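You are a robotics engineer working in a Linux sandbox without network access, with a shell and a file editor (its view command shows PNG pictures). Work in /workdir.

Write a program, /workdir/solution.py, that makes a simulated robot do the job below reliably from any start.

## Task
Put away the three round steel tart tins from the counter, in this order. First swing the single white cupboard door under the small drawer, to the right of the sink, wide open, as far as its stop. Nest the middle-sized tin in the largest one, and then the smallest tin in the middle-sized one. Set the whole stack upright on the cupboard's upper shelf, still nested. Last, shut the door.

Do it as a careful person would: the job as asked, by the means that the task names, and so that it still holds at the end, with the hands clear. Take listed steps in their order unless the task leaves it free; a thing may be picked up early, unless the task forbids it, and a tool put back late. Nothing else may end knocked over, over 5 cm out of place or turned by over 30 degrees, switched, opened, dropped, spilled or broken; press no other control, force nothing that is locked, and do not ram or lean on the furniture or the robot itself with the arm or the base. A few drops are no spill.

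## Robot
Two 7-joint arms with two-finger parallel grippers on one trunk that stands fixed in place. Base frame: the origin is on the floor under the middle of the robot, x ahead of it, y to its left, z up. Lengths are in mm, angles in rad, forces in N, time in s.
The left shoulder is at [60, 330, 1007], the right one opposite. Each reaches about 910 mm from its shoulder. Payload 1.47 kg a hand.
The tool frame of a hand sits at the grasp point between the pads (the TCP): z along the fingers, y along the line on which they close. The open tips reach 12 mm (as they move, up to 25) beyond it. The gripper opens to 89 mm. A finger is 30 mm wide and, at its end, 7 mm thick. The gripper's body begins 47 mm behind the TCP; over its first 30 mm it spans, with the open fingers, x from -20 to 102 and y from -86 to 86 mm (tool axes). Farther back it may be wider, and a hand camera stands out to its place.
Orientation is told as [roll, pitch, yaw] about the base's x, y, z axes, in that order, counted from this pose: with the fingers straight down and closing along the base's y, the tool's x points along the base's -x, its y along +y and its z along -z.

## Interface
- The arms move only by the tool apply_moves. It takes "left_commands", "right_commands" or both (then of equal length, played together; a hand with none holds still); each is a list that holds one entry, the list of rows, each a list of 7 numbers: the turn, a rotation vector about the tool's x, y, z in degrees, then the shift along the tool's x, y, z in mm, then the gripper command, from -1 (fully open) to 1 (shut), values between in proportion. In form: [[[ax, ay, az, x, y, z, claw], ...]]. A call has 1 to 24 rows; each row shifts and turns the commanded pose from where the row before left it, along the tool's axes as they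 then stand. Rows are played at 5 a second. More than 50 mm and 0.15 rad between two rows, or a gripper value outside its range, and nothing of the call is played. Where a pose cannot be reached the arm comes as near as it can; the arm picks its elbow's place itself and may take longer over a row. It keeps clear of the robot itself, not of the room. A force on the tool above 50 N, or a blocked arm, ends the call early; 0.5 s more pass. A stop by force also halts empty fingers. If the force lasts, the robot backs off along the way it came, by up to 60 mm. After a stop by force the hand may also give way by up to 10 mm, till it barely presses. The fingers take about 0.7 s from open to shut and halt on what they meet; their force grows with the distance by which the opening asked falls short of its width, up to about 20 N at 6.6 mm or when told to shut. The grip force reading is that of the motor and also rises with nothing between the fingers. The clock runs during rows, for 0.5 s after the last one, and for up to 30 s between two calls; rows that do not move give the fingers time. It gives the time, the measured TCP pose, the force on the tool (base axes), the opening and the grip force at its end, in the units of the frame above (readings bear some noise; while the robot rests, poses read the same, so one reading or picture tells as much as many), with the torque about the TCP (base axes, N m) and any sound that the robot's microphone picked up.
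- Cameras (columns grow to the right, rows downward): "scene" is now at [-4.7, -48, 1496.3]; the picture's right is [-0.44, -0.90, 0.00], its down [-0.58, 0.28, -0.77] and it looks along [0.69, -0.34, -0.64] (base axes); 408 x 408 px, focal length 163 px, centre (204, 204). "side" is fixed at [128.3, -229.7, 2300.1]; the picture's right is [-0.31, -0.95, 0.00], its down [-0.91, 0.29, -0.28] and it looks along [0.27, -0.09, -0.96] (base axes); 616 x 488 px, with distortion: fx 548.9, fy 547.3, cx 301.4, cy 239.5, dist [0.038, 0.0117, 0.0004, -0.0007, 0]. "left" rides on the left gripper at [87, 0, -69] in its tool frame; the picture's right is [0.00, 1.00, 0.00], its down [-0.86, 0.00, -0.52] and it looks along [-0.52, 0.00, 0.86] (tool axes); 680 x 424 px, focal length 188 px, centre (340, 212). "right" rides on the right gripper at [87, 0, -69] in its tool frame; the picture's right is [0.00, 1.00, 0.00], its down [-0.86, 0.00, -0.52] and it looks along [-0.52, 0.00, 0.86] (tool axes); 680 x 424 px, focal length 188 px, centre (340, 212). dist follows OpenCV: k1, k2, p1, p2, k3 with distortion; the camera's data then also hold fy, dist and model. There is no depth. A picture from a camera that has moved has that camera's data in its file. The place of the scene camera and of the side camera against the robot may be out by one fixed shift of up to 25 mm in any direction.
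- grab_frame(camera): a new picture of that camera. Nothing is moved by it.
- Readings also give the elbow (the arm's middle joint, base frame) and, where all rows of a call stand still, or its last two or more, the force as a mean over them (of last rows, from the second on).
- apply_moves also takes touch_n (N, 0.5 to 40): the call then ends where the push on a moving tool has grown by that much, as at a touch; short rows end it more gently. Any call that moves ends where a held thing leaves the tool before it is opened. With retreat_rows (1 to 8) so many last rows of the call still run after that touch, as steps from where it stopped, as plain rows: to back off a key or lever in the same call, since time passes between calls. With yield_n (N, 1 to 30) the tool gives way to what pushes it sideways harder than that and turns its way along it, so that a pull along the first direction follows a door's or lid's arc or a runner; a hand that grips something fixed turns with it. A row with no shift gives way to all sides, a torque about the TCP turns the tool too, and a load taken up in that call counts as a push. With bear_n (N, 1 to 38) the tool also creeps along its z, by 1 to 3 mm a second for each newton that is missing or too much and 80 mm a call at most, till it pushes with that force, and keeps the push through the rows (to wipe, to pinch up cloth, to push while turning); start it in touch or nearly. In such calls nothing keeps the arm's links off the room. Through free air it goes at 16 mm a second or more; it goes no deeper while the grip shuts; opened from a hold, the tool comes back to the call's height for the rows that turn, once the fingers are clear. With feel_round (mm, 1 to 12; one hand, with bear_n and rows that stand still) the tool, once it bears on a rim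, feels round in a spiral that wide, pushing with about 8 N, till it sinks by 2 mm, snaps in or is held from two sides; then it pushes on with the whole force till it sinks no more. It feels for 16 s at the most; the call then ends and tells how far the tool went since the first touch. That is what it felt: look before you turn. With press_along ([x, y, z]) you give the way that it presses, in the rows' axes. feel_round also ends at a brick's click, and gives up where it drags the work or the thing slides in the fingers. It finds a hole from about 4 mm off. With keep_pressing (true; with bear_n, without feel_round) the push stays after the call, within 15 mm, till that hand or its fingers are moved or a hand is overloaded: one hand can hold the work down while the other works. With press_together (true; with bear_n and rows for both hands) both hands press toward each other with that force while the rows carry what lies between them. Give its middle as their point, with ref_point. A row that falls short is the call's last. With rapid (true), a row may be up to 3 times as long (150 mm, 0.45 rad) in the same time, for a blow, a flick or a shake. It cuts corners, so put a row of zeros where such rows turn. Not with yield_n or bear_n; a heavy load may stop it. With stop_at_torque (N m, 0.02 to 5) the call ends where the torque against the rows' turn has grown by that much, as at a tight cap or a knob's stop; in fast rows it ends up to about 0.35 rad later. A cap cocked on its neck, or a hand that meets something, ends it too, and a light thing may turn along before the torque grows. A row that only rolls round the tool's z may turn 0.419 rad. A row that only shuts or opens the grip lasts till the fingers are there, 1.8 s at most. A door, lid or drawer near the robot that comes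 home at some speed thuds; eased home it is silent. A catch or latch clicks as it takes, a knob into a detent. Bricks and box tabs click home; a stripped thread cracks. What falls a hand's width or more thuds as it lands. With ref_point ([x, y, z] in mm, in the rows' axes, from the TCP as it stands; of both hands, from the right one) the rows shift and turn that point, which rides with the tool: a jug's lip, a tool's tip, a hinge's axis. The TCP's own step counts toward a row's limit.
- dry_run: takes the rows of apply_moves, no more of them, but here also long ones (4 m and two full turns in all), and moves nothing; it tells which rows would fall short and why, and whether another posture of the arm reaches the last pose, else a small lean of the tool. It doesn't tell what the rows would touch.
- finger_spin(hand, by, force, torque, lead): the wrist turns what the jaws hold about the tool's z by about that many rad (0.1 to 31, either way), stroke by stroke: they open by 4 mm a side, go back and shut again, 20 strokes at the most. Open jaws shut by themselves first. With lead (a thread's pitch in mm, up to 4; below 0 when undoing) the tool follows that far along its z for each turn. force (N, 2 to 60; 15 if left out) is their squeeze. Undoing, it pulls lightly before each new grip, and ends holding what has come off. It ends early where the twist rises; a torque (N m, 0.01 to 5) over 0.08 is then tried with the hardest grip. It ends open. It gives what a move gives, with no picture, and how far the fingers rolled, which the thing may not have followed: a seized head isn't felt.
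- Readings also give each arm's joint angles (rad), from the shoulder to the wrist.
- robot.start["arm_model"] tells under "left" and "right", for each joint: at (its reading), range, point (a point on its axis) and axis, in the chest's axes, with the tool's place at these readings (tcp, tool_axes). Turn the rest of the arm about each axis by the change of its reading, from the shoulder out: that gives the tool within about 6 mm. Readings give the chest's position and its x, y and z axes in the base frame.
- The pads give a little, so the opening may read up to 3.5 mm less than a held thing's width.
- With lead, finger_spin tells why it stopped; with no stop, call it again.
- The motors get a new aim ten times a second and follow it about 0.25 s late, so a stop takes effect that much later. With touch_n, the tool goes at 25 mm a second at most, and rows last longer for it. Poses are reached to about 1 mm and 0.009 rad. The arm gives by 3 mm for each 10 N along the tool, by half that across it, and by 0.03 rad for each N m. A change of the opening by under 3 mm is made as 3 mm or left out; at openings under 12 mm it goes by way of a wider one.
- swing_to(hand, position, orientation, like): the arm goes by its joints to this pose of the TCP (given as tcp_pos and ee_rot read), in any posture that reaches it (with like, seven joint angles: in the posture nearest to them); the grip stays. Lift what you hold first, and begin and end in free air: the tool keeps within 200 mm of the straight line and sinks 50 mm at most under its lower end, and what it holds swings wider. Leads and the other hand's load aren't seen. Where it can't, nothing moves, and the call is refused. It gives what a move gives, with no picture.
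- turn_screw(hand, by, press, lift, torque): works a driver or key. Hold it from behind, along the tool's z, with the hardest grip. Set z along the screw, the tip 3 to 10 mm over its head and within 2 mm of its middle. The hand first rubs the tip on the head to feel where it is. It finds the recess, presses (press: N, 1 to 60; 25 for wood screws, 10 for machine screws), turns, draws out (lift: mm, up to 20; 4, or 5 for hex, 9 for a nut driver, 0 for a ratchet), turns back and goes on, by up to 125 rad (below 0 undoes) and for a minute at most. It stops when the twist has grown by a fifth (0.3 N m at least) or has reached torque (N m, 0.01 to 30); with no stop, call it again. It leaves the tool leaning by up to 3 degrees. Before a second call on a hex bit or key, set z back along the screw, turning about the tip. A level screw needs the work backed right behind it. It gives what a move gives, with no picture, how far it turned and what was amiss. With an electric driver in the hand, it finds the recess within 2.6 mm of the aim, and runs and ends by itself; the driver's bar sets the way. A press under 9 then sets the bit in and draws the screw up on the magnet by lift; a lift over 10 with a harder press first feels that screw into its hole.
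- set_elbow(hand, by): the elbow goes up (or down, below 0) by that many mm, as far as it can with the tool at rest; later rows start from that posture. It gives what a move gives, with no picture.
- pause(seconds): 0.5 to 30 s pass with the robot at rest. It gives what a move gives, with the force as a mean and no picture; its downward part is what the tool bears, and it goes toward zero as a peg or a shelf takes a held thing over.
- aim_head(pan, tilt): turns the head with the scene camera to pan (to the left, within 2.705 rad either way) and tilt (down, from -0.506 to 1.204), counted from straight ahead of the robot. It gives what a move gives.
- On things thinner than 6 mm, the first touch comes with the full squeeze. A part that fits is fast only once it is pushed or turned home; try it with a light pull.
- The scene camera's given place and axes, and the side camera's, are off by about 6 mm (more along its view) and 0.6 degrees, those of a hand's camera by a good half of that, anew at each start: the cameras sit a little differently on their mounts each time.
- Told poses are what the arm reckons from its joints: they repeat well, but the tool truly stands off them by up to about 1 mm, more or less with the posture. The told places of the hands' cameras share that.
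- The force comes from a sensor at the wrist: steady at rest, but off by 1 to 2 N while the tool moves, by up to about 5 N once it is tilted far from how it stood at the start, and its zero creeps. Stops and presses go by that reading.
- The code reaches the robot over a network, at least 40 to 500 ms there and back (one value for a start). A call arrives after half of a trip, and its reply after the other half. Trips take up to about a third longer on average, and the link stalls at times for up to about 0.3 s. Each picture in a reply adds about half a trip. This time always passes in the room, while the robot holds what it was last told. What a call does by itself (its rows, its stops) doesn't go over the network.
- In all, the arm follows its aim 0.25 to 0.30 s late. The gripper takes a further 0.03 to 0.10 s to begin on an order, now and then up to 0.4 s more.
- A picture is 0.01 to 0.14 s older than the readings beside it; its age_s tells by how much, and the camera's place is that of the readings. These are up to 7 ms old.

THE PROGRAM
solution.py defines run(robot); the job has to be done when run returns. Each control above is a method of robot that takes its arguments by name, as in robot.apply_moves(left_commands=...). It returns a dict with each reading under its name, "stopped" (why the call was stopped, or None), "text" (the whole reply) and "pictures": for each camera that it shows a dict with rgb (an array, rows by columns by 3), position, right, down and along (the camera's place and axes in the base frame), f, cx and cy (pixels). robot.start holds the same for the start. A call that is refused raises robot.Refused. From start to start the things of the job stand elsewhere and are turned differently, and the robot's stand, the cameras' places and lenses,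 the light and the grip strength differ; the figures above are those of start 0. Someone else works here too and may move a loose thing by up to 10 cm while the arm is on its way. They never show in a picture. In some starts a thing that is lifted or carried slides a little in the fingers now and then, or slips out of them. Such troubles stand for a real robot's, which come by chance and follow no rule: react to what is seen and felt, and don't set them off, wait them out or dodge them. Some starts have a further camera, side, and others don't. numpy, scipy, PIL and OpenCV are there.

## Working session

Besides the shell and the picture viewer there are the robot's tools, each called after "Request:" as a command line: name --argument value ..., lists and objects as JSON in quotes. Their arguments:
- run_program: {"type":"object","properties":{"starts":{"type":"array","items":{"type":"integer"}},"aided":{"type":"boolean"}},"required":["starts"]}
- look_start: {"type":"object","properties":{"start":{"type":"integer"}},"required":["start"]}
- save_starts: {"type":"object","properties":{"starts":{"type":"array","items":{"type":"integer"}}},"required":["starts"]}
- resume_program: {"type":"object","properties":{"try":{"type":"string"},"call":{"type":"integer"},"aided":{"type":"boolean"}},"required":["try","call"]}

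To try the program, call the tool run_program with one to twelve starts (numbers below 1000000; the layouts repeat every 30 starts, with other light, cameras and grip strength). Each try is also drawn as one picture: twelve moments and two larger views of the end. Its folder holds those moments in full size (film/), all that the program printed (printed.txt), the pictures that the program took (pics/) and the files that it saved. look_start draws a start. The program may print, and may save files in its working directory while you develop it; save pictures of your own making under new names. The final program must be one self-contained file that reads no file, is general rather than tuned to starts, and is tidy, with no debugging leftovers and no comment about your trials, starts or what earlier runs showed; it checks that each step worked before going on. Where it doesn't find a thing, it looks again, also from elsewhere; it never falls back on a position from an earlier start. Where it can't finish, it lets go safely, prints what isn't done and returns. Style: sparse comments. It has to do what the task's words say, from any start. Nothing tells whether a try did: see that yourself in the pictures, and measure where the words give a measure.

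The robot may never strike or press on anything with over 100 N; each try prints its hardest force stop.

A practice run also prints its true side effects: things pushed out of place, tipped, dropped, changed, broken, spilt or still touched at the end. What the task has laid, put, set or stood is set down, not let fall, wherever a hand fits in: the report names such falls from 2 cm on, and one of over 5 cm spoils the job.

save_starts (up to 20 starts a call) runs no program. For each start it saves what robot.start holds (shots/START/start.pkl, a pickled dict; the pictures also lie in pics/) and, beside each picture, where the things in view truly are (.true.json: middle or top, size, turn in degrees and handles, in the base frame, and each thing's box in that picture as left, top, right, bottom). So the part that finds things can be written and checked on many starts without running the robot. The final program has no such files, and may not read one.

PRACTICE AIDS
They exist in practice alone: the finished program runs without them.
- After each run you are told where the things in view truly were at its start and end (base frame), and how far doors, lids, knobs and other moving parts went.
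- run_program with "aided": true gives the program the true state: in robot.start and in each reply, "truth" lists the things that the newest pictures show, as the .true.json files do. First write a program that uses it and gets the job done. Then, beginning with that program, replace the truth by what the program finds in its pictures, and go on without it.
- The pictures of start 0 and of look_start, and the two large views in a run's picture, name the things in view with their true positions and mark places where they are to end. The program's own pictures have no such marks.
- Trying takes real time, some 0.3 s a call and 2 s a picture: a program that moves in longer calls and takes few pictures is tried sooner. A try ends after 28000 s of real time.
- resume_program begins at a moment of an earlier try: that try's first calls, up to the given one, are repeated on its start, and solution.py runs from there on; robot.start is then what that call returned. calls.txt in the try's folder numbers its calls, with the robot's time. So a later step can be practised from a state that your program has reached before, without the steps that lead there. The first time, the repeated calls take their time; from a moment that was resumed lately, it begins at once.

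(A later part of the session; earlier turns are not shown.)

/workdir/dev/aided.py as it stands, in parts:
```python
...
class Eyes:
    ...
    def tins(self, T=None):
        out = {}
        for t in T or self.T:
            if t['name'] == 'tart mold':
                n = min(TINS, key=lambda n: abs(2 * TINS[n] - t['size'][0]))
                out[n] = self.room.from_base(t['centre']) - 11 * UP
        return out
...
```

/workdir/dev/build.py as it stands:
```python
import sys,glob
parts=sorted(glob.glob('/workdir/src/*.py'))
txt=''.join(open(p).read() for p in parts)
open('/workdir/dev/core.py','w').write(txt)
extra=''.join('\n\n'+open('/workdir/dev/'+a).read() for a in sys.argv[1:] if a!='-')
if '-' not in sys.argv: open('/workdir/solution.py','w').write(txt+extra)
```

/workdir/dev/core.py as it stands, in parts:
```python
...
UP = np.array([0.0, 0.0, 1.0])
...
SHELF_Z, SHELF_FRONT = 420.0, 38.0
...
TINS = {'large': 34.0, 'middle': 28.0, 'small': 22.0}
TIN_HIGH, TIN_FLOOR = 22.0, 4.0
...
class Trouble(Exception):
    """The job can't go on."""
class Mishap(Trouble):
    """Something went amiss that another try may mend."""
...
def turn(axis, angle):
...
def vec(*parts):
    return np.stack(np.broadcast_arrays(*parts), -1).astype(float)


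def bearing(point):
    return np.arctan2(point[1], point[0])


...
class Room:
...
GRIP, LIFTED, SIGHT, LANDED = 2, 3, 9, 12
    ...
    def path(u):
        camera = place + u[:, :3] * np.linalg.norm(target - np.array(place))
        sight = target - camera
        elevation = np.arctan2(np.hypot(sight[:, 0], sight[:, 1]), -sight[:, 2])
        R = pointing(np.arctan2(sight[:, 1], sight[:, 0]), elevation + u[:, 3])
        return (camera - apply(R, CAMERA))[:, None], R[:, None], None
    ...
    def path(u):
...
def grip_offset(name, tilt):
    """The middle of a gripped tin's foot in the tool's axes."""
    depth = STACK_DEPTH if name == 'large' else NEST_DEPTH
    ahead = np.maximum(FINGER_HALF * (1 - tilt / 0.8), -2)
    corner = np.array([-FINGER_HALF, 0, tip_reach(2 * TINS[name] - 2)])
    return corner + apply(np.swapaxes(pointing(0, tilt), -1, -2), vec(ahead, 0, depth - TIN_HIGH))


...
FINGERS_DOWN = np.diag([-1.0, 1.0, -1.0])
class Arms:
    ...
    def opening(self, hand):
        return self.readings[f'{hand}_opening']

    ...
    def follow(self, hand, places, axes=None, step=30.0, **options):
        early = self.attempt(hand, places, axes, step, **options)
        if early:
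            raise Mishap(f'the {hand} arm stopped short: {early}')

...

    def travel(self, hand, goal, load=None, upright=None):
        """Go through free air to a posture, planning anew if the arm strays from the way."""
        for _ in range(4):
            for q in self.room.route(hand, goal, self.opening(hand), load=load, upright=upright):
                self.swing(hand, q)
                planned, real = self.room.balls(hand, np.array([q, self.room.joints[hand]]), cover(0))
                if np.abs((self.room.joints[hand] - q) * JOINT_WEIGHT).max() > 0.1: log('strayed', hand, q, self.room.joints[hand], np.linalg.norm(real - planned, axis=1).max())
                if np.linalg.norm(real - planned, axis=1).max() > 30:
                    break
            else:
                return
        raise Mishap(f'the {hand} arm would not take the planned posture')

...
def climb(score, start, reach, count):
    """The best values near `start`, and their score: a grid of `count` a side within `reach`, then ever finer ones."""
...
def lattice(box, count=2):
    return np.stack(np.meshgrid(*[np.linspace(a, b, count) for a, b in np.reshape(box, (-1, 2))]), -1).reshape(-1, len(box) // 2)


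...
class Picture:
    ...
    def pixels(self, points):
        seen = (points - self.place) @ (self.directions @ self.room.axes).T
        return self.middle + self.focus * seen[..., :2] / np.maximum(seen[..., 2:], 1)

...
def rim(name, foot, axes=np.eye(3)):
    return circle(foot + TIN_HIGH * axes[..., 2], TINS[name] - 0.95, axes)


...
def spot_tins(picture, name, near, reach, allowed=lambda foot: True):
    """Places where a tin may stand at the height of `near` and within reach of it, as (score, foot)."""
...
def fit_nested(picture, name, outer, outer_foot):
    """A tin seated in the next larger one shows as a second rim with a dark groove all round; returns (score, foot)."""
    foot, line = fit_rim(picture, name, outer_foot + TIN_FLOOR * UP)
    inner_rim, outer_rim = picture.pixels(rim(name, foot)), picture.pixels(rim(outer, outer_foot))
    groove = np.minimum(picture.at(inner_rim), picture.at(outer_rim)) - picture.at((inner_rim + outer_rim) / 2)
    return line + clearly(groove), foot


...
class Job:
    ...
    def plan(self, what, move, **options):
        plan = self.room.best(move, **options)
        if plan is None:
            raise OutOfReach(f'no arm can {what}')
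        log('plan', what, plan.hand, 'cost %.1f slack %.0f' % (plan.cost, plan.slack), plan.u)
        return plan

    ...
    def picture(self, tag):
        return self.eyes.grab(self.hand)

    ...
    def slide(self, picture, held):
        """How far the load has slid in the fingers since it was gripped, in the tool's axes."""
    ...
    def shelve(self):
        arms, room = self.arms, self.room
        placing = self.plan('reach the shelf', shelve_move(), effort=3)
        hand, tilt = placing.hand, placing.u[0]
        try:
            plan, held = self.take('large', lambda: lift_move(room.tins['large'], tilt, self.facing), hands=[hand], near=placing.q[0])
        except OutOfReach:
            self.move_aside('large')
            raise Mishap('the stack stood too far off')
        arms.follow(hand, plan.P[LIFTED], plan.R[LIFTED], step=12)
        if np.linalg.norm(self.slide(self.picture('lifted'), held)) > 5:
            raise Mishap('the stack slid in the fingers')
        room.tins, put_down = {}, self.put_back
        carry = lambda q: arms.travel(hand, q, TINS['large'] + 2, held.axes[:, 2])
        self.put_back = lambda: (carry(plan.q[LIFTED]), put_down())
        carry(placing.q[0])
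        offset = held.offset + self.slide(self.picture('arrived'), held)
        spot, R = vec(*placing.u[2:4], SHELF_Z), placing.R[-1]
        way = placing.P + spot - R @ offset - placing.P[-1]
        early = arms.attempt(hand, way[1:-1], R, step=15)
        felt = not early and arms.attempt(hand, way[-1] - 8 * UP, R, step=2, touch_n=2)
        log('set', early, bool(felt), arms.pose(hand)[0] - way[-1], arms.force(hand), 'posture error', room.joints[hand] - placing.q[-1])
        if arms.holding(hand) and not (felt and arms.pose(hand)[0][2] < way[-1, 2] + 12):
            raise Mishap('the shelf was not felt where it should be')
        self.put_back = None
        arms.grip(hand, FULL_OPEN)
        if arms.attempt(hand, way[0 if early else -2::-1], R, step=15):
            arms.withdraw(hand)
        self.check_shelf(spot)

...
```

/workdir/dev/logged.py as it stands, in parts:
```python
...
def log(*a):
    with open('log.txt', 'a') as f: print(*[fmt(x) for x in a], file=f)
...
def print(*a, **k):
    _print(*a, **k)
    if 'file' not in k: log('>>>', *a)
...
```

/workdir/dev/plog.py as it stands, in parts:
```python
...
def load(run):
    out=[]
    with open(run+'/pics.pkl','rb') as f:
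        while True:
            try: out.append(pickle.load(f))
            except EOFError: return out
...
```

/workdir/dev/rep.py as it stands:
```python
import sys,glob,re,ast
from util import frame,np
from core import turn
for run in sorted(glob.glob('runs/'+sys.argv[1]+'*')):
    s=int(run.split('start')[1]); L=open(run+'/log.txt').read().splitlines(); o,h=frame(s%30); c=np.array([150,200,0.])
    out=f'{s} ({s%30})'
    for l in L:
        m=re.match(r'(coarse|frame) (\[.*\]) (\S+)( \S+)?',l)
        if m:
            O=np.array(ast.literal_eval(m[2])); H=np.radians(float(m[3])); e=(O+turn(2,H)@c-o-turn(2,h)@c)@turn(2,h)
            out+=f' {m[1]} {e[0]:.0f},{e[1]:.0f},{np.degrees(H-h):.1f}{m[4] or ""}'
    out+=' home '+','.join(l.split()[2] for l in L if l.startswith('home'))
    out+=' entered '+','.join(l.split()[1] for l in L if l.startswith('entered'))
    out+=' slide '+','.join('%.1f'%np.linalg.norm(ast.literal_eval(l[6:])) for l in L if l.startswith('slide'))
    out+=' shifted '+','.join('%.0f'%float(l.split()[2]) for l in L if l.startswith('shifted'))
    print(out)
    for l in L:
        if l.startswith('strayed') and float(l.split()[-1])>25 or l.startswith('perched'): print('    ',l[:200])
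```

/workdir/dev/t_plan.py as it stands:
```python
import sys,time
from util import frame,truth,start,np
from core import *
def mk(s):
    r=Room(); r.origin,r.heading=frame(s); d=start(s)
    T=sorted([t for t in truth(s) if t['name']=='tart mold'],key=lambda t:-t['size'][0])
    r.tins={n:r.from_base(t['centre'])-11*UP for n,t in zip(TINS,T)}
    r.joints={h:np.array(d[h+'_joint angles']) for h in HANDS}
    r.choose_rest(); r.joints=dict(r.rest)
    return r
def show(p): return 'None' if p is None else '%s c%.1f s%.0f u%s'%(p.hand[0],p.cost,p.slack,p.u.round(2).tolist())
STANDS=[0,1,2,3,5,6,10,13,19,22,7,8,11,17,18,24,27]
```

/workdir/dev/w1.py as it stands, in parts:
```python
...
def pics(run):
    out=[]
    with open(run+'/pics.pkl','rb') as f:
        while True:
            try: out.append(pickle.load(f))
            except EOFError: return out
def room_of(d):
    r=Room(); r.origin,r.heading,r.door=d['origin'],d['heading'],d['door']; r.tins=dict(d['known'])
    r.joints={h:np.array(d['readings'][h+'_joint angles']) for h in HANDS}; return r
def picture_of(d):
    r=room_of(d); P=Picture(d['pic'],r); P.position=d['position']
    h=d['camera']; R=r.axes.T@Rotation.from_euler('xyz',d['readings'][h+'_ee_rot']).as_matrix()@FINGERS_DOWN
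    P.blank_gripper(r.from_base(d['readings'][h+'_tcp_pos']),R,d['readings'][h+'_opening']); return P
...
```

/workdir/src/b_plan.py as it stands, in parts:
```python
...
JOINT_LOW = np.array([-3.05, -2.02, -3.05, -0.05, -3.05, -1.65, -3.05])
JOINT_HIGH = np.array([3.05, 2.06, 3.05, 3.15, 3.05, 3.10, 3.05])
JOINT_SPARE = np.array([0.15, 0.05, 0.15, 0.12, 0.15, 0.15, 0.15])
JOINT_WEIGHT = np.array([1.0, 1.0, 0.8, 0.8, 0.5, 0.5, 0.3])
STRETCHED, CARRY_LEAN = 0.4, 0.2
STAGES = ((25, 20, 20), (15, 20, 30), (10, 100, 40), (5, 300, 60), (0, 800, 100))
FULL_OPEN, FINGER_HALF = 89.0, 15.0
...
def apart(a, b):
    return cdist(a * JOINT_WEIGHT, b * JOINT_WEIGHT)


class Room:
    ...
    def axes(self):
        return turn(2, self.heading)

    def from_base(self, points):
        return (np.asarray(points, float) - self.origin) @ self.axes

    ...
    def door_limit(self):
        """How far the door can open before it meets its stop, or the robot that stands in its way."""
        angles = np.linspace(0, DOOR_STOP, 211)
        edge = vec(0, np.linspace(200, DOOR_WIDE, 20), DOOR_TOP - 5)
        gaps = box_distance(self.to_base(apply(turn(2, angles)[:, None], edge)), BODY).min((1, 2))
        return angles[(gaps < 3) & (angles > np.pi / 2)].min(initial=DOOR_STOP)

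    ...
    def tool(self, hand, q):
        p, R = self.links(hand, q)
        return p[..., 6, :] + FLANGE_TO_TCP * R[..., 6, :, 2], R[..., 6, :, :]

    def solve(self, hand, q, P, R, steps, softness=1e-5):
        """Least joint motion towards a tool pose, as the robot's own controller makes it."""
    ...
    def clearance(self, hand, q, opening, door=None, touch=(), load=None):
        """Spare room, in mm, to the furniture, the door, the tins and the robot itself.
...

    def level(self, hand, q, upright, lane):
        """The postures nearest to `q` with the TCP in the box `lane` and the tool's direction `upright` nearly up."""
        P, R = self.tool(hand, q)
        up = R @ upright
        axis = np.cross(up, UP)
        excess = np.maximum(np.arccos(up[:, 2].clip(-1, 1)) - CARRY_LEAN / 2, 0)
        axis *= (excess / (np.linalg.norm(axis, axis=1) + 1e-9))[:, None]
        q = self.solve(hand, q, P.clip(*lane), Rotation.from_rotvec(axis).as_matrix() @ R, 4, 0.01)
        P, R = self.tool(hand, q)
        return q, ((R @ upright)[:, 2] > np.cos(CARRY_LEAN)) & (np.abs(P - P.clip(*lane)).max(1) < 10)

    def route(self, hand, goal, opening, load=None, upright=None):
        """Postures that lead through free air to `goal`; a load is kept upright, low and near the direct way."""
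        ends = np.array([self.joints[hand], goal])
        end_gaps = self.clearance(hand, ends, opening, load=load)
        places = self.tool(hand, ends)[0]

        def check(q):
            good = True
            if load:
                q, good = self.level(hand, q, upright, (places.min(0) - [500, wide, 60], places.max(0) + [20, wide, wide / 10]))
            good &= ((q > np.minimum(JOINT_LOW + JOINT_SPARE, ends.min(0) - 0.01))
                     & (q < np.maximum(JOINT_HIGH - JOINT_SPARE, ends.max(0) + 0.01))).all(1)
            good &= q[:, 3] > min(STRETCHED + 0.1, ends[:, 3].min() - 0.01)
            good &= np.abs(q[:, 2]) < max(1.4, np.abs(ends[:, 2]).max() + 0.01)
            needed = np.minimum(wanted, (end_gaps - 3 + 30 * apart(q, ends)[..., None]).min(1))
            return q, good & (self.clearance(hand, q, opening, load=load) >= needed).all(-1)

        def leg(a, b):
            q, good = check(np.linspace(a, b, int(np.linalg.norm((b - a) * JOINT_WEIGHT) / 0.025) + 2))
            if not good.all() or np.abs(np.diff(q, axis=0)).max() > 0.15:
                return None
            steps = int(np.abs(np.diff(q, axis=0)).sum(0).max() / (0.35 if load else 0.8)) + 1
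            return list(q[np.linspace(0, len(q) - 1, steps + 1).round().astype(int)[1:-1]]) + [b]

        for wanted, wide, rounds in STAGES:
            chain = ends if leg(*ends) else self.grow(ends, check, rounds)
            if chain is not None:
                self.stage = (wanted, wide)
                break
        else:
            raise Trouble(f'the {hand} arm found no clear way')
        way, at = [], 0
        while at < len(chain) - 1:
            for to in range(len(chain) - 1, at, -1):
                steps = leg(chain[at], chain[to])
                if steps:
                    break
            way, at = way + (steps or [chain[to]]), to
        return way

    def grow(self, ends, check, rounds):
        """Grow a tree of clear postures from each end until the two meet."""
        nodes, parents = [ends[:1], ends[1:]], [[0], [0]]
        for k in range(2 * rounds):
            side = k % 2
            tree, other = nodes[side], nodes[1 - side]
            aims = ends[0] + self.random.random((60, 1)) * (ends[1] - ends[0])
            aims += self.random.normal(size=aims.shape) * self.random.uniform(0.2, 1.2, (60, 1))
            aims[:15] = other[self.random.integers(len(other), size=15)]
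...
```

```bash
cd /workdir && export OMP_NUM_THREADS=1 && ./py - <<'E'
p='/workdir/src/b_plan.py'; s=open(p).read()
old=s[s.index("        way, at = [], 0\n"):s.index("    def grow(self")]
new='''
        def straighten(chain):
            way, at = [chain[0]], 0
            while at < len(chain) - 1:
                for to in range(len(chain) - 1, at, -1):
                    steps = leg(chain[at], chain[to])
                    if steps:
                        break
                way, at = way + (steps or [chain[to]]), to
            return way
        return straighten(straighten(chain[::-1])[::-1])[1:] if TWICE else straighten(chain)[1:]

'''
s=s.replace(old,new).replace("STAGES = ((25, 20, 20), (15, 20, 30), (10, 100, 40), (5, 300, 60), (0, 800, 100))","STAGES = ((25, 20, 20), (15, 20, 30), (15, 120, 40), (10, 250, 60), (0, 800, 100))\nTWICE = True")
open(p,'w').write(s)
E
./py dev/build.py -; cat > dev/w5.py <<'E'
from t_plan import *
import core,pickle,os
cases=pickle.load(open('dev/carry.pkl','rb'))
exec(sys.argv[1],core.__dict__)
rows=[]
for i in map(int,sys.argv[2:]):
    s,p,l=cases[i]
    r=mk(s); r.door=r.door_limit(); r.tins={}; h=p.hand; r.joints={**r.rest,h:l.q[-1]}; t=time.time()
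    up=l.R[-1].T@UP
    way=r.route(h,p.q[0],67,load=36,upright=up)
    qs=np.vstack([np.linspace(a,b,12) for a,b in zip([l.q[-1]]+way,way)])
    P,R=r.tool(h,qs); F=P+R@grip_offset('large',np.array(p.u[0]))
    over=(F[:,0]>-50)&(F[:,2]>900); gaps=r.clearance(h,qs[12:-12],67,load=36).min(0)
    print(f'{s:2d} {h[0]} legs {len(way)} len {np.linalg.norm(np.diff(F,axis=0),axis=1).sum():.0f} over z {F[over,2].max()-915:.0f} y {F[over,1].min():.0f}..{F[over,1].max():.0f} all y {F[:,1].min():.0f}..{F[:,1].max():.0f} x {F[:,0].min():.0f} lean {np.arccos((R@up)[:,2].min()):.2f} dq {np.abs(np.diff(qs,axis=0)).sum():.1f} gaps {gaps.round()} {r.stage} {time.time()-t:.0f}s',flush=True)
E
./py dev/w5.py "TWICE=True" 0 1 2 3 4 5 6 7 8 9 10 11 12 15 21
```

```text
 0 r legs 15 len 1560 over z 47 y 51..352 all y 25..428 x -163 lean 0.11 dq 12.9 gaps [ 15. 133.  17.  59. 166.] (15, 120) 11s
 1 r legs 16 len 1140 over z 50 y 63..186 all y 19..269 x -155 lean 0.20 dq 20.9 gaps [ 21.  63.  42.  32. 208.] (15, 120) 13s
 3 l legs 18 len 992 over z 37 y 205..374 all y 205..374 x -171 lean 0.12 dq 15.9 gaps [ 14. 163.  64. 201. 157.] (15, 20) 9s
 4 r legs 12 len 1055 over z 50 y 60..231 all y 25..288 x -121 lean 0.12 dq 11.0 gaps [ 16.  97.  25.  40. 185.] (15, 120) 15s
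 5 r legs 13 len 968 over z 50 y 299..426 all y 189..429 x -169 lean 0.12 dq 14.0 gaps [ 18. 107.  40.  74. 155.] (15, 120) 13s
 6 r legs 9 len 991 over z 49 y 39..248 all y 39..274 x -143 lean 0.10 dq 7.3 gaps [ 24. 119.  77. 169. 178.] (15, 120) 11s
 9 r legs 16 len 1621 over z 46 y 70..318 all y 40..446 x -175 lean 0.12 dq 16.3 gaps [ 18. 160.  35.  73. 137.] (15, 120) 14s
13 l legs 17 len 851 over z 39 y 236..267 all y 234..268 x -131 lean 0.11 dq 14.6 gaps [ 15. 172.  30.  80. 152.] (15, 20) 8s
14 r legs 11 len 1171 over z 41 y -81..28 all y -93..273 x -185 lean 0.13 dq 11.6 gaps [ 16.  33.  37.  76. 201.] (15, 120) 9s
20 r legs 15 len 1058 over z 52 y 99..267 all y 52..267 x -118 lean 0.10 dq 13.0 gaps [ 16.  19.  25.  53. 138.] (15, 120) 14s
22 r legs 15 len 1081 over z 46 y 142..166 all y 17..268 x -156 lean 0.14 dq 15.8 gaps [ 18.  42.  16.  56. 180.] (15, 120) 12s
26 l legs 13 len 753 over z 41 y 53..106 all y 53..242 x -154 lean 0.12 dq 13.4 gaps [ 15. 138.  28.  82. 151.] (15, 20) 6s
 0 r legs 12 len 1485 over z 46 y 47..352 all y 21..476 x -152 lean 0.10 dq 11.8 gaps [ 18.  97.  35.  54. 169.] (15, 120) 11s
 4 r legs 12 len 1234 over z 42 y 68..231 all y 25..355 x -164 lean 0.11 dq 11.5 gaps [ 17.  62.  29.  74. 185.] (15, 120) 13s
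20 r legs 14 len 1158 over z 48 y 23..267 all y 15..288 x -129 lean 0.11 dq 11.6 gaps [ 16. 100.  18.  55. 163.] (15, 120) 8s
```

```bash
cd /workdir && export OMP_NUM_THREADS=1 && ./py - <<'E'
p='/workdir/src/b_plan.py'; s=open(p).read()
s=s.replace("STAGES = ((25, 20, 20), (15, 20, 30), (15, 120, 40), (10, 250, 60), (0, 800, 100))","STAGES = ((25, 0, 25), (15, 0, 60), (5, 150, 60), (0, 800, 100))")
s=s.replace("(places.min(0) - [500, wide, 60], places.max(0) + [20, wide, wide / 10])","(low - wide, high + [0, wide, wide / 10])")
s=s.replace("""        places = self.tool(hand, ends)[0]
""","""        places = np.vstack([self.tool(hand, ends)[0], [(-600, 40, SHELF_Z), (100, 400, SHELF_Z)]])
        low, high = places.min(0), places.max(0) + 5
""")
open(p,'w').write(s)
E
./py dev/build.py -; ./py dev/w5.py "TWICE=True" 0 1 2 3 4 5 6 7 8 9 10 11 12 15 21;  ./py dev/w5.py "TWICE=False" 0 1 2 3 4 5 6 7 8 9 10 11 | cut -c1-100
```

```text
 0 r legs 13 len 1346 over z 43 y 112..352 all y 34..352 x -172 lean 0.14 dq 15.0 gaps [ 18. 114.  25.  25. 189.] (15, 0) 9s
 1 r legs 15 len 1092 over z 43 y 39..186 all y 31..331 x -127 lean 0.11 dq 13.6 gaps [ 16.  57.  19.  71. 196.] (15, 0) 8s
 3 l legs 8 len 1064 over z 40 y 64..374 all y 31..374 x -205 lean 0.10 dq 6.6 gaps [ 16.  47. 148. 234. 204.] (15, 0) 4s
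 4 r legs 19 len 1236 over z 41 y 36..231 all y 34..322 x -144 lean 0.12 dq 17.6 gaps [ 16. 109.  26.  65. 173.] (15, 0) 7s
 5 r legs 14 len 1438 over z 40 y 34..299 all y 34..409 x -177 lean 0.13 dq 15.3 gaps [ 16. 144.  54. 113. 166.] (15, 0) 12s
 6 r legs 10 len 1294 over z 40 y 39..410 all y 39..412 x -231 lean 0.12 dq 9.7 gaps [ 16. 177.  34. 155. 168.] (15, 0) 4s
 9 r legs 13 len 1286 over z 51 y 75..318 all y 35..410 x -142 lean 0.12 dq 13.9 gaps [ 12. 134.  35.  59. 172.] (15, 0) 8s
13 l legs 12 len 1077 over z 40 y 37..267 all y 28..267 x -235 lean 0.13 dq 10.6 gaps [ 15.  18.  23. 115. 182.] (15, 0) 5s
14 r legs 15 len 886 over z 47 y 21..28 all y 21..192 x -144 lean 0.13 dq 17.5 gaps [ 17.  22.  40.  81. 184.] (15, 0) 8s
20 r legs 14 len 1263 over z 62 y 34..267 all y 31..339 x -147 lean 0.11 dq 16.1 gaps [ 15. 109.  33.  22. 192.] (15, 0) 9s
22 r legs 15 len 1154 over z 40 y 142..410 all y 142..411 x -131 lean 0.12 dq 11.8 gaps [ 16. 140.  64. 112. 175.] (15, 0) 5s
26 l legs 12 len 1071 over z 40 y 53..219 all y 53..410 x -197 lean 0.10 dq 8.4 gaps [ 16. 234.  38.  67. 155.] (15, 0) 4s
 0 r legs 13 len 1150 over z 52 y 92..352 all y 46..352 x -137 lean 0.12 dq 12.3 gaps [ 16.  96.  35.  28. 194.] (15, 0) 5s
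 4 r legs 15 len 1207 over z 58 y 35..231 all y 31..339 x -139 lean 0.11 dq 15.1 gaps [ 16. 120.  21.  52. 182.] (15, 0) 7s
20 r legs 16 len 1436 over z 44 y 34..267 all y 34..408 x -183 lean 0.12 dq 16.4 gaps [ 15. 118.  19.  54. 162.] (15, 0) 11s
 0 r legs 11 len 1425 over z 41 y 83..352 all y 37..409 x -148 lean 0.12 dq 13.3 gaps [ 17.  94.  24
 1 r legs 14 len 1102 over z 41 y 35..186 all y 32..253 x -123 lean 0.10 dq 13.4 gaps [ 17.  35.  18
 3 l legs 9 len 1106 over z 40 y 64..374 all y 31..374 x -210 lean 0.10 dq 8.0 gaps [ 16.  17.  50. 
 4 r legs 20 len 1443 over z 44 y 34..231 all y 34..407 x -168 lean 0.12 dq 19.3 gaps [ 14.  58.  26
 5 r legs 17 len 1519 over z 55 y 37..345 all y 37..408 x -148 lean 0.14 dq 17.3 gaps [ 16. 133.  72
 6 r legs 14 len 1370 over z 41 y 39..411 all y 39..414 x -254 lean 0.11 dq 10.9 gaps [ 16. 106.  16
 9 r legs 11 len 1350 over z 46 y 97..318 all y 36..411 x -200 lean 0.14 dq 11.3 gaps [ 15.  94.  60
13 l legs 10 len 1087 over z 40 y 37..267 all y 27..267 x -230 lean 0.14 dq 10.2 gaps [ 16.  12.  19
14 r legs 16 len 1013 over z 47 y 21..28 all y 21..229 x -137 lean 0.13 dq 18.0 gaps [ 16.  19.  43.
20 r legs 15 len 1394 over z 49 y 49..267 all y 34..408 x -151 lean 0.11 dq 14.3 gaps [ 15.  85.  35
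22 r legs 12 len 1196 over z 41 y 142..410 all y 131..414 x -173 lean 0.12 dq 12.1 gaps [ 16.  38.  
26 l legs 12 len 1076 over z 40 y 53..219 all y 53..410 x -173 lean 0.10 dq 8.3 gaps [ 16. 203.  41.
```

```bash
cd /workdir && export OMP_NUM_THREADS=1 && ./py - <<'E'
p='/workdir/src/b_plan.py'; s=open(p).read()
old=s[s.index("    def level(self"):s.index("    def grow(self")]
new='''    def level(self, hand, q, upright, lane):
        """The postures nearest to `q` with the TCP in the box `lane` and the tool's direction `upright` nearly up."""
        P, R = self.tool(hand, q)
        up = R @ upright
        axis = np.cross(up, UP)
        excess = np.maximum(np.arccos(up[:, 2].clip(-1, 1)) - CARRY_LEAN / 2, 0)
        axis *= (excess / (np.linalg.norm(axis, axis=1) + 1e-9))[:, None]
        q = self.solve(hand, q, P.clip(*lane), Rotation.from_rotvec(axis).as_matrix() @ R, 4, 0.01)
        P, R = self.tool(hand, q)
        return q, ((R @ upright)[:, 2] > np.cos(CARRY_LEAN)) & (np.abs(P - P.clip(*lane)).max(1) < 10)

    def route(self, hand, start, goal, opening, load=None, upright=None):
        """Postures that lead through free air to `goal`; a load is kept upright, low and away from the sink."""
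        ends = np.array([start, goal])
        end_gaps = self.clearance(hand, ends, opening, load=load)
        corners = np.vstack([self.tool(hand, ends)[0], CARRY_LANE])

        def check(q):
            good = True
            if load:
                q, good = self.level(hand, q, upright, (corners.min(0) - leeway, corners.max(0) + [0, leeway, 5 + leeway / 10]))
            good &= ((q > np.minimum(JOINT_LOW + JOINT_SPARE, ends.min(0) - 0.01))
                     & (q < np.maximum(JOINT_HIGH - JOINT_SPARE, ends.max(0) + 0.01))).all(1)
            good &= q[:, 3] > min(STRETCHED + 0.1, ends[:, 3].min() - 0.01)
            good &= np.abs(q[:, 2]) < max(1.4, np.abs(ends[:, 2]).max() + 0.01)
            needed = np.minimum(wanted, (end_gaps - 3 + 30 * apart(q, ends)[..., None]).min(1))
            return q, good & (self.clearance(hand, q, opening, load=load) >= needed).all(-1)

        def leg(a, b):
            q, good = check(np.linspace(a, b, int(np.linalg.norm((b - a) * JOINT_WEIGHT) / 0.025) + 2))
            if not good.all() or np.abs(np.diff(q, axis=0)).max() > 0.15:
                return None
            steps = int(np.abs(np.diff(q, axis=0)).sum(0).max() / (0.35 if load else 0.8)) + 1
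            return list(q[np.linspace(0, len(q) - 1, steps + 1).round().astype(int)[1:-1]]) + [b]

        for wanted, leeway, rounds in ((25, 0, 25), (15, 0, 60), (5, 150, 60), (0, 800, 100)):
            chain = ends if leg(*ends) else self.grow(ends, check, rounds)
            if chain is not None:
                break
        else:
            raise Trouble(f'the {hand} arm found no clear way')
        way, at = [], 0
        while at < len(chain) - 1:
            for to in range(len(chain) - 1, at, -1):
                steps = leg(chain[at], chain[to])
                if steps:
                    break
            way, at = way + (steps or [chain[to]]), to
        return way

'''
s=s.replace(old,new)
s=s.replace("STAGES = ((25, 0, 25), (15, 0, 60), (5, 150, 60), (0, 800, 100))\nTWICE = True\n","CARRY_LANE = [(-600, 40, SHELF_Z), (130, 400, SHELF_Z)]\n")
open(p,'w').write(s)
p='/workdir/src/d_arms.py'; s=open(p).read()
s=s.replace('''    def travel(self, hand, goal, load=None, upright=None):
        """Go through free air to a posture, planning anew if the arm strays from the way."""
        for _ in range(4):
            for q in self.room.route(hand, goal, self.opening(hand), load=load, upright=upright):
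''','''    def travel(self, hand, goal, load=None, upright=None, way=None):
        """Go through free air to a posture, planning anew if the arm strays from the way."""
        for way in (way, None, None, None):
            for q in way or self.room.route(hand, self.room.joints[hand], goal, self.opening(hand), load, upright):
''')
open(p,'w').write(s)
p='/workdir/src/f_job.py'; s=open(p).read()
old=s[s.index("        arms.follow(hand, plan.P[LIFTED], plan.R[LIFTED], step=12)"):s.index("        offset = held.offset + self.slide(self.picture('arrived')")]
new='''        stack, load, put_down = room.tins.pop('large'), (TINS['large'] + 2, held.axes[:, 2]), self.put_back
        route = room.route(hand, plan.q[LIFTED], placing.q[0], arms.opening(hand), *load)
        arms.follow(hand, plan.P[LIFTED], plan.R[LIFTED], step=12)
        if np.linalg.norm(self.slide(self.picture('lifted'), held)) > 5:
            raise Mishap('the stack slid in the fingers')
        self.put_back = lambda: (arms.travel(hand, plan.q[LIFTED], *load), put_down())
        arms.travel(hand, placing.q[0], *load, route)
'''
s=s.replace(old,new)
open(p,'w').write(s)
E
./py dev/build.py -
cat > dev/w6.py <<'E'
import glob,re,ast
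from w1 import *
# collect labelled crops: (run, idx, tag, near, n_nested)
data=[]
for run in sorted(glob.glob('runs/02[1-9]_*')):
    L=pics(run); lines=open(run+'/log.txt').read().splitlines()
    for i,l in enumerate(lines):
        m=re.match(r'  pic (\d+) (\w+)',l)
        if not m: continue
        k,tag=int(m[1]),m[2]; nxt=[x for x in lines[i+1:i+3] if x.startswith(('stack','shelf','target'))]
        if not nxt or lines[i+1].startswith('  pic') or lines[i+1].startswith('plan'): continue
        x=nxt[0]; v=ast.literal_eval(x.split(' ',1)[1])
        if x.startswith('target'):
            if v is None: continue
            n=int(v[2]>916); near=np.array([v[0],v[1],915.])
        else:
            if not v: print('none',run,k,tag); continue
            n=2 if x.startswith('shelf') else len(v)-1; near=np.array(v['large'])
        data.append(dict(run=run,k=k,tag=x.split()[0],n=n,near=near,d=L[k]))
pickle.dump(data,open('dev/nested.pkl','wb')); print(len(data))
E
./py dev/w6.py; cat > dev/w7.py <<'E'
from w1 import *
import core,collections
data=pickle.load(open('dev/nested.pkl','rb')); S=collections.defaultdict(list)
for e in data:
    P=picture_of(e['d'])
    if e['tag']=='target':
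        h=e['d']['camera']; r=P.room; R=r.axes.T@Rotation.from_euler('xyz',e['d']['readings'][h+'_ee_rot']).as_matrix()@FINGERS_DOWN
    tot,foot=max(spot_tins(P,'large',e['near'],10),key=lambda t:t[0])
    S[e['tag'],'large',True].append(tot)
    s1,f1=fit_nested(P,'middle','large',foot); S[e['tag'],'middle',e['n']>0].append(s1)
    if e['n']>0: s2,f2=fit_nested(P,'small','middle',f1); S[e['tag'],'small',e['n']>1].append(s2)
for k in sorted(S): v=np.sort(S[k]); print(k,len(v),(v[:5] if k[2] else v[::-1][:5]).round(2),'median %.2f'%np.median(v))
E
./py dev/w7.py
```

```text
124
('shelf', 'large', True) 24 [1.19 1.27 1.34 1.45 1.45] median 1.73
('shelf', 'middle', True) 24 [0.79 0.82 1.   1.14 1.29] median 1.71
('shelf', 'small', True) 24 [0.92 0.94 1.05 1.19 1.34] median 1.64
('stack', 'large', True) 52 [1.29 1.32 1.39 1.48 1.52] median 1.72
('stack', 'middle', False) 1 [0.12] median 0.12
('stack', 'middle', True) 51 [1.63 1.65 1.78 1.79 1.85] median 1.96
('stack', 'small', False) 28 [0.44 0.43 0.43 0.41 0.38] median 0.22
('stack', 'small', True) 23 [1.64 1.75 1.84 1.85 1.86] median 1.94
('target', 'large', True) 48 [0.99 1.   1.05 1.06 1.11] median 1.44
('target', 'middle', False) 23 [0.2  0.18 0.17 0.15 0.14] median 0.04
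('target', 'middle', True) 25 [1.65 1.66 1.74 1.76 1.78] median 1.91
('target', 'small', False) 25 [0.2  0.16 0.16 0.15 0.14] median 0.10
```

```bash
cd /workdir && export OMP_NUM_THREADS=1 && ./py dev/rep.py 023; grep -B4 -A3 "slid in" runs/023_start18[36]/log.txt | cut -d/ -f3 | cut -c1-150
```

```text
180 (0) coarse -1,1,-0.9 0.81 frame -0,2,-0.1 home 105.34,105.35 entered 0.1,-0.3 slide 1.2,1.0,0.3 shifted 
     perched {}
182 (2) coarse 33,12,1.2 0.65 frame 0,-0,-0.1 home 104.91,104.92,0.21,0.28 entered -0.5,0.0 slide 0.4,0.4,1.8,2.9 shifted 
183 (3) coarse 22,9,1.4 0.69 frame 1,-2,-0.1 home 104.67,104.68,0.26,0.27 entered 0.8,-0.1 slide 0.7,5.1,1.9,0.6,1.4 shifted 
184 (4) coarse 14,3,0.9 0.8 frame -0,1,0.1 home 104.89,104.88,-0.04,-0.04 entered 0.3,0.4 slide 0.5,0.4,0.6,1.5 shifted 
186 (6) coarse 4,8,0.3 0.76 frame 1,-0,0.1 home 104.66,104.65,0.1,0.14 entered 0.2,0.0 slide 0.8,10.0,1.7,0.3,1.7 shifted 
187 (7) coarse -9,-0,-2.1 1.07 frame 0,1,-0.3 home 105.57,105.58 entered 0.4,0.7 slide 0.3,1.2,0.7,1.8 shifted 
189 (9) coarse 8,4,0.6 0.85 frame 0,0,0.2 home 104.62,104.61,0.08,0.16 entered -0.4,-0.2 slide 1.9,3.2,0.7,10.4 shifted 
     strayed left [0.1, -0.03, 0.07, 1.69, -0.01, 1.47, -1.48] [0.41, -0.03, -0.23, 1.69, -0.03, 1.47, -1.47] 26.41
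191 (11) coarse 2,3,-1.6 1.19 frame -1,-0,-0.2 home 105.52,105.5,0.18,0.13 entered 0.3,0.4 slide 1.2,9.8,0.5,1.0 shifted 
192 (12) coarse -6,1,-1.0 1.41 frame -2,-0,-0.1 home 105.21,105.2,-0.29,-0.29 entered -0.1,-0.1 slide 1.0,0.9,1.9,0.8,2.1 shifted 
193 (13) coarse 16,8,0.6 0.72 frame 0,-1,0.1 home 104.53,104.53,-0.15,-0.17 entered 0.3,0.8 slide 0.8,1.4,0.7,1.3 shifted 
log.txt-  pic 12 gripped left t 149.4
log.txt-  pic 13 sight left t 154.8
log.txt-slide [-0.2, 0.7, -5.0]
log.txt-target [116.8, 366.6, 919.0]
log.txt:>>> Trying again: the small tin slid in the fingers.
log.txt-plan look there left cost 0.1 slack 90 [0.01, 0.0, 0.05, 0.3]
log.txt-  pic 14 view left t 169.6
log.txt-plan look there left cost 0.0 slack 52 [0.01, -0.01, 0.01, 0.32]
--
log.txt-  pic 12 gripped right t 143.1
log.txt-  pic 13 sight right t 148.3
log.txt-slide [0.1, -2.8, -9.6]
log.txt-target [165.5, 48.7, 919.0]
log.txt:>>> Trying again: the small tin slid in the fingers.
log.txt-plan look there right cost 0.2 slack 90 [0.0, 0.0, -0.05, 0.7]
log.txt-  pic 14 view right t 164.0
log.txt-plan look there right cost 0.1 slack 32 [-0.01, 0.01, -0.0, 0.7]
```

```bash
cd /workdir && export OMP_NUM_THREADS=1 && grep -B2 -A2 "^slide" runs/023_start191/log.txt | sed -n 6,12p; grep -B1 -A2 "^slide" runs/023_start189/log.txt | tail -9; cat > dev/w8.py <<'E'
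from w1 import *
cols=[]
for run,a,b in [(183,12,13),(186,12,13),(191,12,13),(189,19,21)]:
    L=pics(f'runs/023_start{run}'); print(L[a]['tag'],L[b]['tag'],[L[k]['readings'][L[k]['camera']+'_opening'] for k in (a,b)])
    cols.append(np.vstack([cv2.resize(np.array(L[k]['pic']['rgb'])[190:340,260:420],None,fx=2,fy=2,interpolation=cv2.INTER_CUBIC) for k in (a,b)]))
cv2.imwrite('view/w8.png',np.hstack(cols)[...,::-1])
E
./py dev/w8.py
```

```text
--
  pic 12 gripped left t 129.6
  pic 13 sight left t 133.5
slide [-2.9, -2.9, 8.9]
target [149.7, 307.2, 919.0]
  pic 14 entry left t 135.8
--
target [159.1, 311.1, 919.0]
  pic 14 entry right t 140.3
--
  pic 20 lifted right t 166.6
slide [0.05, -0.01, 0.66]
  pic 21 arrived right t 183.9
slide [5.6, -0.2, -8.8]
set None True [0.38, 0.09, -0.64] [-0.7, 1.0, 0.3] posture error [0.0, -0.05, 0.02, 0.09, 0.01, -0.04, -0.04]
  pic 22 shelf right t 193.4
gripped sight [40.8, 40.5]
gripped sight [40.8, 40.8]
gripped sight [43.2, 43.2]
gripped arrived [67.3, 62.9]
```

View /workdir/view/w8.png

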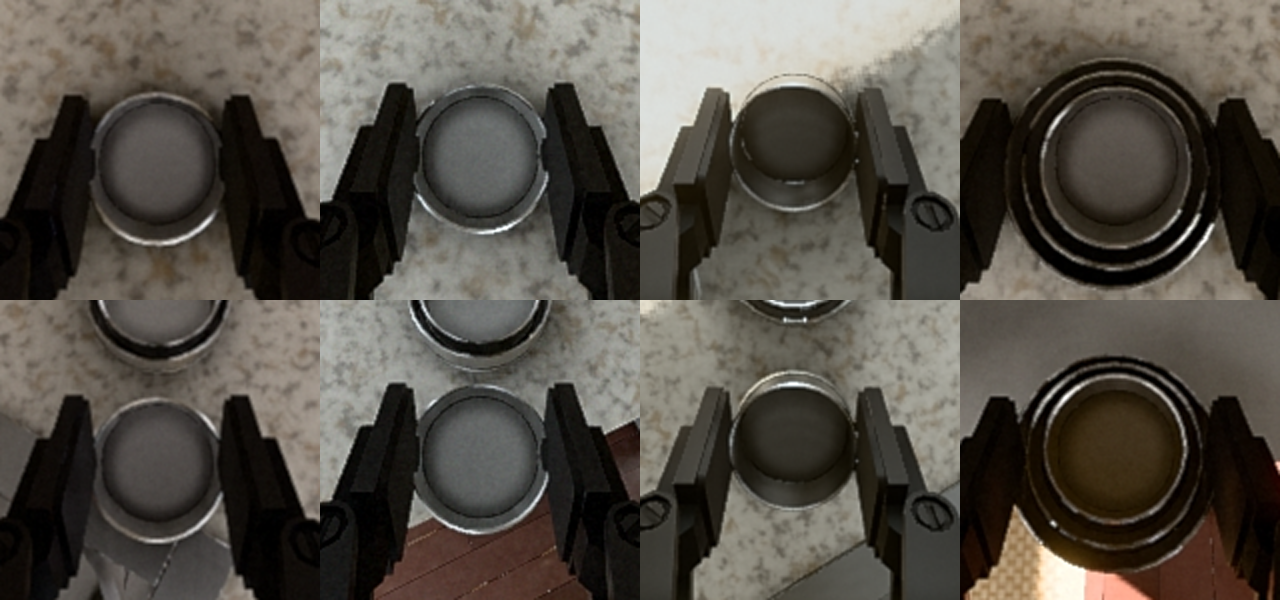

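```bash
cd /workdir && export OMP_NUM_THREADS=1 && cat > dev/w9.py <<'E'
import glob,re,ast
from w1 import *
np.set_printoptions(suppress=True,linewidth=170,precision=1)
def pose(d):
    r=room_of(d); h=d['camera']
    return r.from_base(d['readings'][h+'_tcp_pos']), r.axes.T@Rotation.from_euler('xyz',d['readings'][h+'_ee_rot']).as_matrix()@FINGERS_DOWN
def pairs():
    out=[]
    for run in sorted(glob.glob('runs/02[1-9]_*')):
        L=pics(run)
        for k,d in enumerate(L):
            if d['tag']!='gripped': continue
            w=d['readings'][d['camera']+'_opening']; name='large' if w>60 else 'middle' if w>48 else 'small'
            later=[]
            for e in L[k+1:]:
                if e['tag'] in ('sight','lifted','arrived'): later.append(e)
                else: break
            out.append((run[-3:],name,d,later))
    return out
def held(picture,names,foot,axes,reach):
    sight = foot + TIN_HIGH * axes[:, 2] - picture.place
    sight /= np.linalg.norm(sight)
    ways = np.array([np.cross(sight, axes[:, 1]), axes[:, 1], sight])
    def score(u):
        return np.mean([picture.line(rim(name, foot + u @ ways + k * TIN_FLOOR * axes[:, 2], axes)) for k, name in enumerate(names)], 0)
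    shift, line = climb(score, np.zeros(3), reach, 13)
    return foot + shift @ ways, line, shift
if __name__=='__main__':
  G=[];out=[]
  for run,name,d,later in pairs():
    p,R=pose(d); names=[name] if name!='large' else [n for n in TINS if n=='large' or n not in d['known']]
    axes,foot=turn(2,bearing(R[:,1])-np.pi/2),d['known'][name]
    f0=foot-(foot-p)@axes[:,1]*axes[:,1]
    f,line,sh=held(picture_of(d),names,f0,axes,eval(sys.argv[1])); G.append([*sh,line])
    if abs(sh[1])>1.3 or abs(sh[2])>3.5: print('G',run,name,sh,round(line,2))
    for e in later:
        p2,R2=pose(e); ax=R2@R.T@axes; g=p2+R2@((f-p)@R)
        f2,l2,s2=held(picture_of(e),names,g-eval(sys.argv[3])*UP,ax,eval(sys.argv[2])); out.append([*((f2-g)@ax),l2])
        if np.linalg.norm(f2-g)>2.5 or l2<0.45: print('  ',run,name,e['tag'],(f2-g)@ax,round(l2,2),d['readings'][d['camera']+'_opening'],e['readings'][d['camera']+'_opening'])
  G=np.array(G);out=np.array(out); np.set_printoptions(precision=2); print(len(G),G.mean(0),G.std(0),G.min(0)); print(len(out),np.median(np.abs(out),0),out.min(0))
E
./py dev/w9.py "[7,5,9]" "[7,5,9]" 0; echo; ./py dev/w9.py "[7,2,3]" "[6,0.7,7]" 4
```

```text
   125 large arrived [-0.5  2.5 -0.3] 0.64 67.3 65.1
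   130 large arrived [-1.5  1.6 -4.8] 0.65 66.0 62.7
G 167 large [-0.5  1.9 -0.3] 0.94
   167 large arrived [ 2.2  0.8 -0.4] 0.44 65.3 65.3
   174 large arrived [2.9 0.9 4.5] 0.4 66.3 66.3
G 182 large [-0.3  1.5 -0. ] 0.63
   182 large arrived [-1.4 -2.5 -0.2] 0.56 66.1 66.1
   183 small sight [ 0.7 -0.1 -5. ] 0.73 40.8 40.5
   186 small sight [ 2.5  1.3 -9.6] 0.57 40.8 40.8
   189 small sight [-0.9 -1.1  2.9] 0.59 40.7 40.7
   189 large arrived [-5.7  0.4 -8.8] 0.44 67.3 62.9
   191 small sight [-4.1  0.9  8.9] 0.63 43.2 43.2
75 [-0.25  0.12 -0.09  0.78] [0.58 0.57 1.06 0.09] [-2.05 -0.93 -2.89  0.55]
91 [0.34 0.5  0.5  0.72] [-5.65 -2.55 -9.57  0.4 ]

   125 large arrived [ -1.9   1.2 -11.1] 0.39 67.3 65.1
   130 large arrived [-1.5  1.1 -5.2] 0.6 66.0 62.7
G 167 large [-0.5  1.9 -0.3] 0.94
   167 large arrived [ 2.2  0.8 -0.4] 0.44 65.3 65.3
   174 large arrived [0.3 0.2 0.3] 0.33 66.3 66.3
   178 small sight [ -1.8  -0.1 -13. ] 0.48 40.9 40.9
G 182 large [-0.3  1.5 -0.1] 0.63
   182 large arrived [-0.6 -0.8  0.5] 0.38 66.1 66.1
   183 small sight [ 0.7 -0.1 -5.1] 0.73 40.8 40.5
   183 small sight [-0.4  1.1  2.3] 0.65 40.8 40.8
   186 small sight [ 2.2  0.6 -7.5] 0.57 40.8 40.8
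   186 large arrived [ 0.2  1.1 -0.8] 0.43 68.0 68.0
   189 small sight [-0.7 -0.8  3. ] 0.59 40.7 40.7
   189 large arrived [-5.7  0.4 -8.5] 0.44 67.3 62.9
75 [-0.26  0.12 -0.11  0.78] [0.58 0.58 1.02 0.09] [-2.05 -0.92 -2.88  0.54]
91 [0.3  0.46 0.57 0.72] [ -5.71  -1.07 -12.99   0.33]
```

```bash
cd /workdir && export OMP_NUM_THREADS=1 && cat > dev/w10.py <<'E'
from w9 import *
s1,s2,gain,rad,hi=map(float,sys.argv[1:6])
def detail(P):
    g=P.colour[...,1]; P.grey=np.where(np.isnan(P.grey),0,np.tanh(gain*(cv2.GaussianBlur(g,(0,0),s1)-cv2.GaussianBlur(g,(0,0),s2)))); return P
def patch(P,name,feet,axes):
    disc=lattice([-1,1]*2,41); disc=disc[np.linalg.norm(disc,axis=1)<1]*(TINS[name]+rad)
    v=np.nan_to_num(P.at(P.pixels(feet[...,None,:]+vec(*disc.T,hi)@axes.T))); v=v-v.mean(-1,keepdims=True)
    return v/(np.linalg.norm(v,axis=-1,keepdims=True)+1e-9)
if not __import__('os').path.exists('dev/pairs.pkl'): pickle.dump(pairs(),open('dev/pairs.pkl','wb'))
out=[]
for run,name,d,later in pickle.load(open('dev/pairs.pkl','rb')):
    p,R=pose(d); names=[name] if name!='large' else [n for n in TINS if n=='large' or n not in d['known']]
    axes,foot=turn(2,bearing(R[:,1])-np.pi/2),d['known'][name]
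    f=foot-(foot-p)@axes[:,1]*axes[:,1]
    A=patch(detail(picture_of(d)),name,f,axes)
    for e in later:
        p2,R2=pose(e); ax=R2@R.T@axes; g=p2+R2@((f-p)@R); P=detail(picture_of(e))
        u,sc=climb(lambda u: patch(P,name,g+u@ax.T[[0,2]],ax)@A,[0,-5],[8,10],21); out.append([*u,sc])
        if np.linalg.norm(u)>2 or sc<0.45: print('  ',run,name,e['tag'],u,round(sc,2),d['readings'][d['camera']+'_opening'],e['readings'][d['camera']+'_opening'])
out=np.array(out); np.set_printoptions(precision=2);print(len(out),np.median(np.abs(out),0),out.min(0))
E
./py dev/w10.py 0.6 2 6 0 14;  ./py dev/w10.py 0.6 1.5 12 -2 14
```

```text
   106 middle sight [ 2.  -0.6] 0.73 55.5 55.2
   106 large arrived [-0.3  0.7] 0.34 66.8 66.8
   125 large arrived [ -1.2 -11.9] 0.2 67.3 65.1
   130 large arrived [-1.8 -5.9] 0.42 66.0 62.7
   151 small sight [ 1.  -1.9] 0.72 42.4 42.0
   151 large arrived [ 1.  -1.5] 0.34 68.0 64.7
   167 large arrived [ 2.5 -0.9] 0.52 65.3 65.3
   168 large arrived [0.7 0.7] 0.23 63.2 63.2
   169 large arrived [-0.1 -1.3] 0.28 66.7 66.7
   174 large arrived [ 0.4 -0.9] 0.35 66.3 66.3
   177 large arrived [-0.9  0.4] 0.44 67.7 67.7
   182 large arrived [ -2.4 -11.8] 0.26 66.1 66.1
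   183 small sight [ 0.3 -5.5] 0.74 40.8 40.5
   186 large arrived [0.  0.5] 0.29 68.0 68.0
   187 large arrived [ 0.1 -0.6] 0.31 67.6 67.2
   189 large arrived [-5.2 -6.6] 0.48 67.3 62.9
91 [0.28 0.41 0.81] [ -5.18 -11.91   0.2 ]
   106 large arrived [-0.7  0.6] 0.29 66.8 66.8
   109 large arrived [-0.8  0.6] 0.4 66.9 66.9
   125 middle sight [ 0.5 -2.1] 0.69 55.5 55.5
   125 large arrived [4.5 1.9] 0.22 67.3 65.1
   130 large arrived [-1.9 -5.2] 0.36 66.0 62.7
   151 small sight [ 1.  -2.1] 0.6 42.4 42.0
   151 large arrived [ 0.9 -1.3] 0.23 68.0 64.7
   167 large arrived [ 2.7 -1.7] 0.52 65.3 65.3
   168 large arrived [ -6.2 -16.8] 0.3 63.2 63.2
   169 middle sight [0.2 0.7] 0.43 51.5 51.5
   169 large arrived [ -1.1 -13.8] 0.2 66.7 66.7
   174 large arrived [ 0.6 -0.8] 0.27 66.3 66.3
   177 large arrived [  2.8 -10.9] 0.28 67.7 67.7
   182 large arrived [-6.9  1.6] 0.18 66.1 66.1
   183 small sight [ 0.1 -5.8] 0.77 40.8 40.5
   184 large arrived [ 0.2 -0.6] 0.43 66.7 66.7
   186 large arrived [0.3 0.3] 0.22 68.0 68.0
   187 large arrived [0.1 0.2] 0.28 67.6 67.2
   189 large arrived [-5.6 -6.4] 0.45 67.3 62.9
   193 large arrived [-0.4 -0.5] 0.34 66.7 66.7
91 [0.29 0.39 0.71] [ -6.87 -16.76   0.18]
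```

```bash
cd /workdir && export OMP_NUM_THREADS=1 && sed -i 's/for k, name in enumerate(names)\], 0)/for k, name in enumerate(names)], 0) - float(sys.argv[4]) * np.linalg.norm(u, axis=1)/; s/for run,name,d,later in pairs():/for run,name,d,later in pickle.load(open("dev\/pairs.pkl","rb")):/' dev/w9.py && ./py dev/w9.py "[7,3,9]" "[7,3,9]" 0 0.015; echo; ./py dev/w9.py "[7,3,9]" "[7,3,9]" 0 0.025
```

```text
   125 large arrived [-0.5  2.5 -0.4] 0.6 67.3 65.1
   130 large arrived [-1.6  1.6 -4.7] 0.57 66.0 62.7
G 167 large [-0.5  1.9 -0.3] 0.91
   167 large arrived [ 2.2  0.8 -0.6] 0.4 65.3 65.3
   174 large arrived [0.5 1.8 0.2] 0.43 66.3 66.3
G 182 large [-0.2  1.5  0. ] 0.6
   182 large arrived [-1.4 -2.5 -0.2] 0.52 66.1 66.1
   183 small sight [ 0.6 -0.1 -4.7] 0.65 40.8 40.5
   189 small sight [-0.7 -1.1  2.4] 0.54 40.7 40.7
   189 large arrived [-6.1  0.5 -7.6] 0.29 67.3 62.9
75 [-0.25  0.12 -0.05  0.77] [0.57 0.56 0.86 0.1 ] [-2.05 -0.85 -2.46  0.52]
91 [0.33 0.46 0.37 0.7 ] [-6.09 -2.5  -7.63  0.29]

   125 large arrived [-0.5  2.5 -0.5] 0.57 67.3 65.1
   130 large arrived [-1.7  1.6 -4.6] 0.52 66.0 62.7
G 167 large [-0.5  1.9 -0.3] 0.89
   167 large arrived [ 2.2  0.8 -0.4] 0.38 65.3 65.3
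   174 large arrived [0.5 1.8 0.2] 0.42 66.3 66.3
   178 large arrived [ 0.  -0.6 -0.1] 0.4 63.2 63.2
G 182 large [-0.2  1.5  0. ] 0.59
   182 large arrived [-1.4 -2.5 -0.2] 0.49 66.1 66.1
   183 small sight [ 0.6 -0.1 -4.7] 0.6 40.8 40.5
   189 small sight [-0.7 -0.7  2.9] 0.5 40.7 40.7
   189 large arrived [-5.6  0.6 -5.1] 0.22 67.3 62.9
75 [-0.25  0.13 -0.    0.76] [0.57 0.53 0.73 0.1 ] [-2.05 -0.86 -2.28  0.5 ]
91 [0.31 0.42 0.29 0.7 ] [-5.61 -2.47 -5.09  0.22]
```

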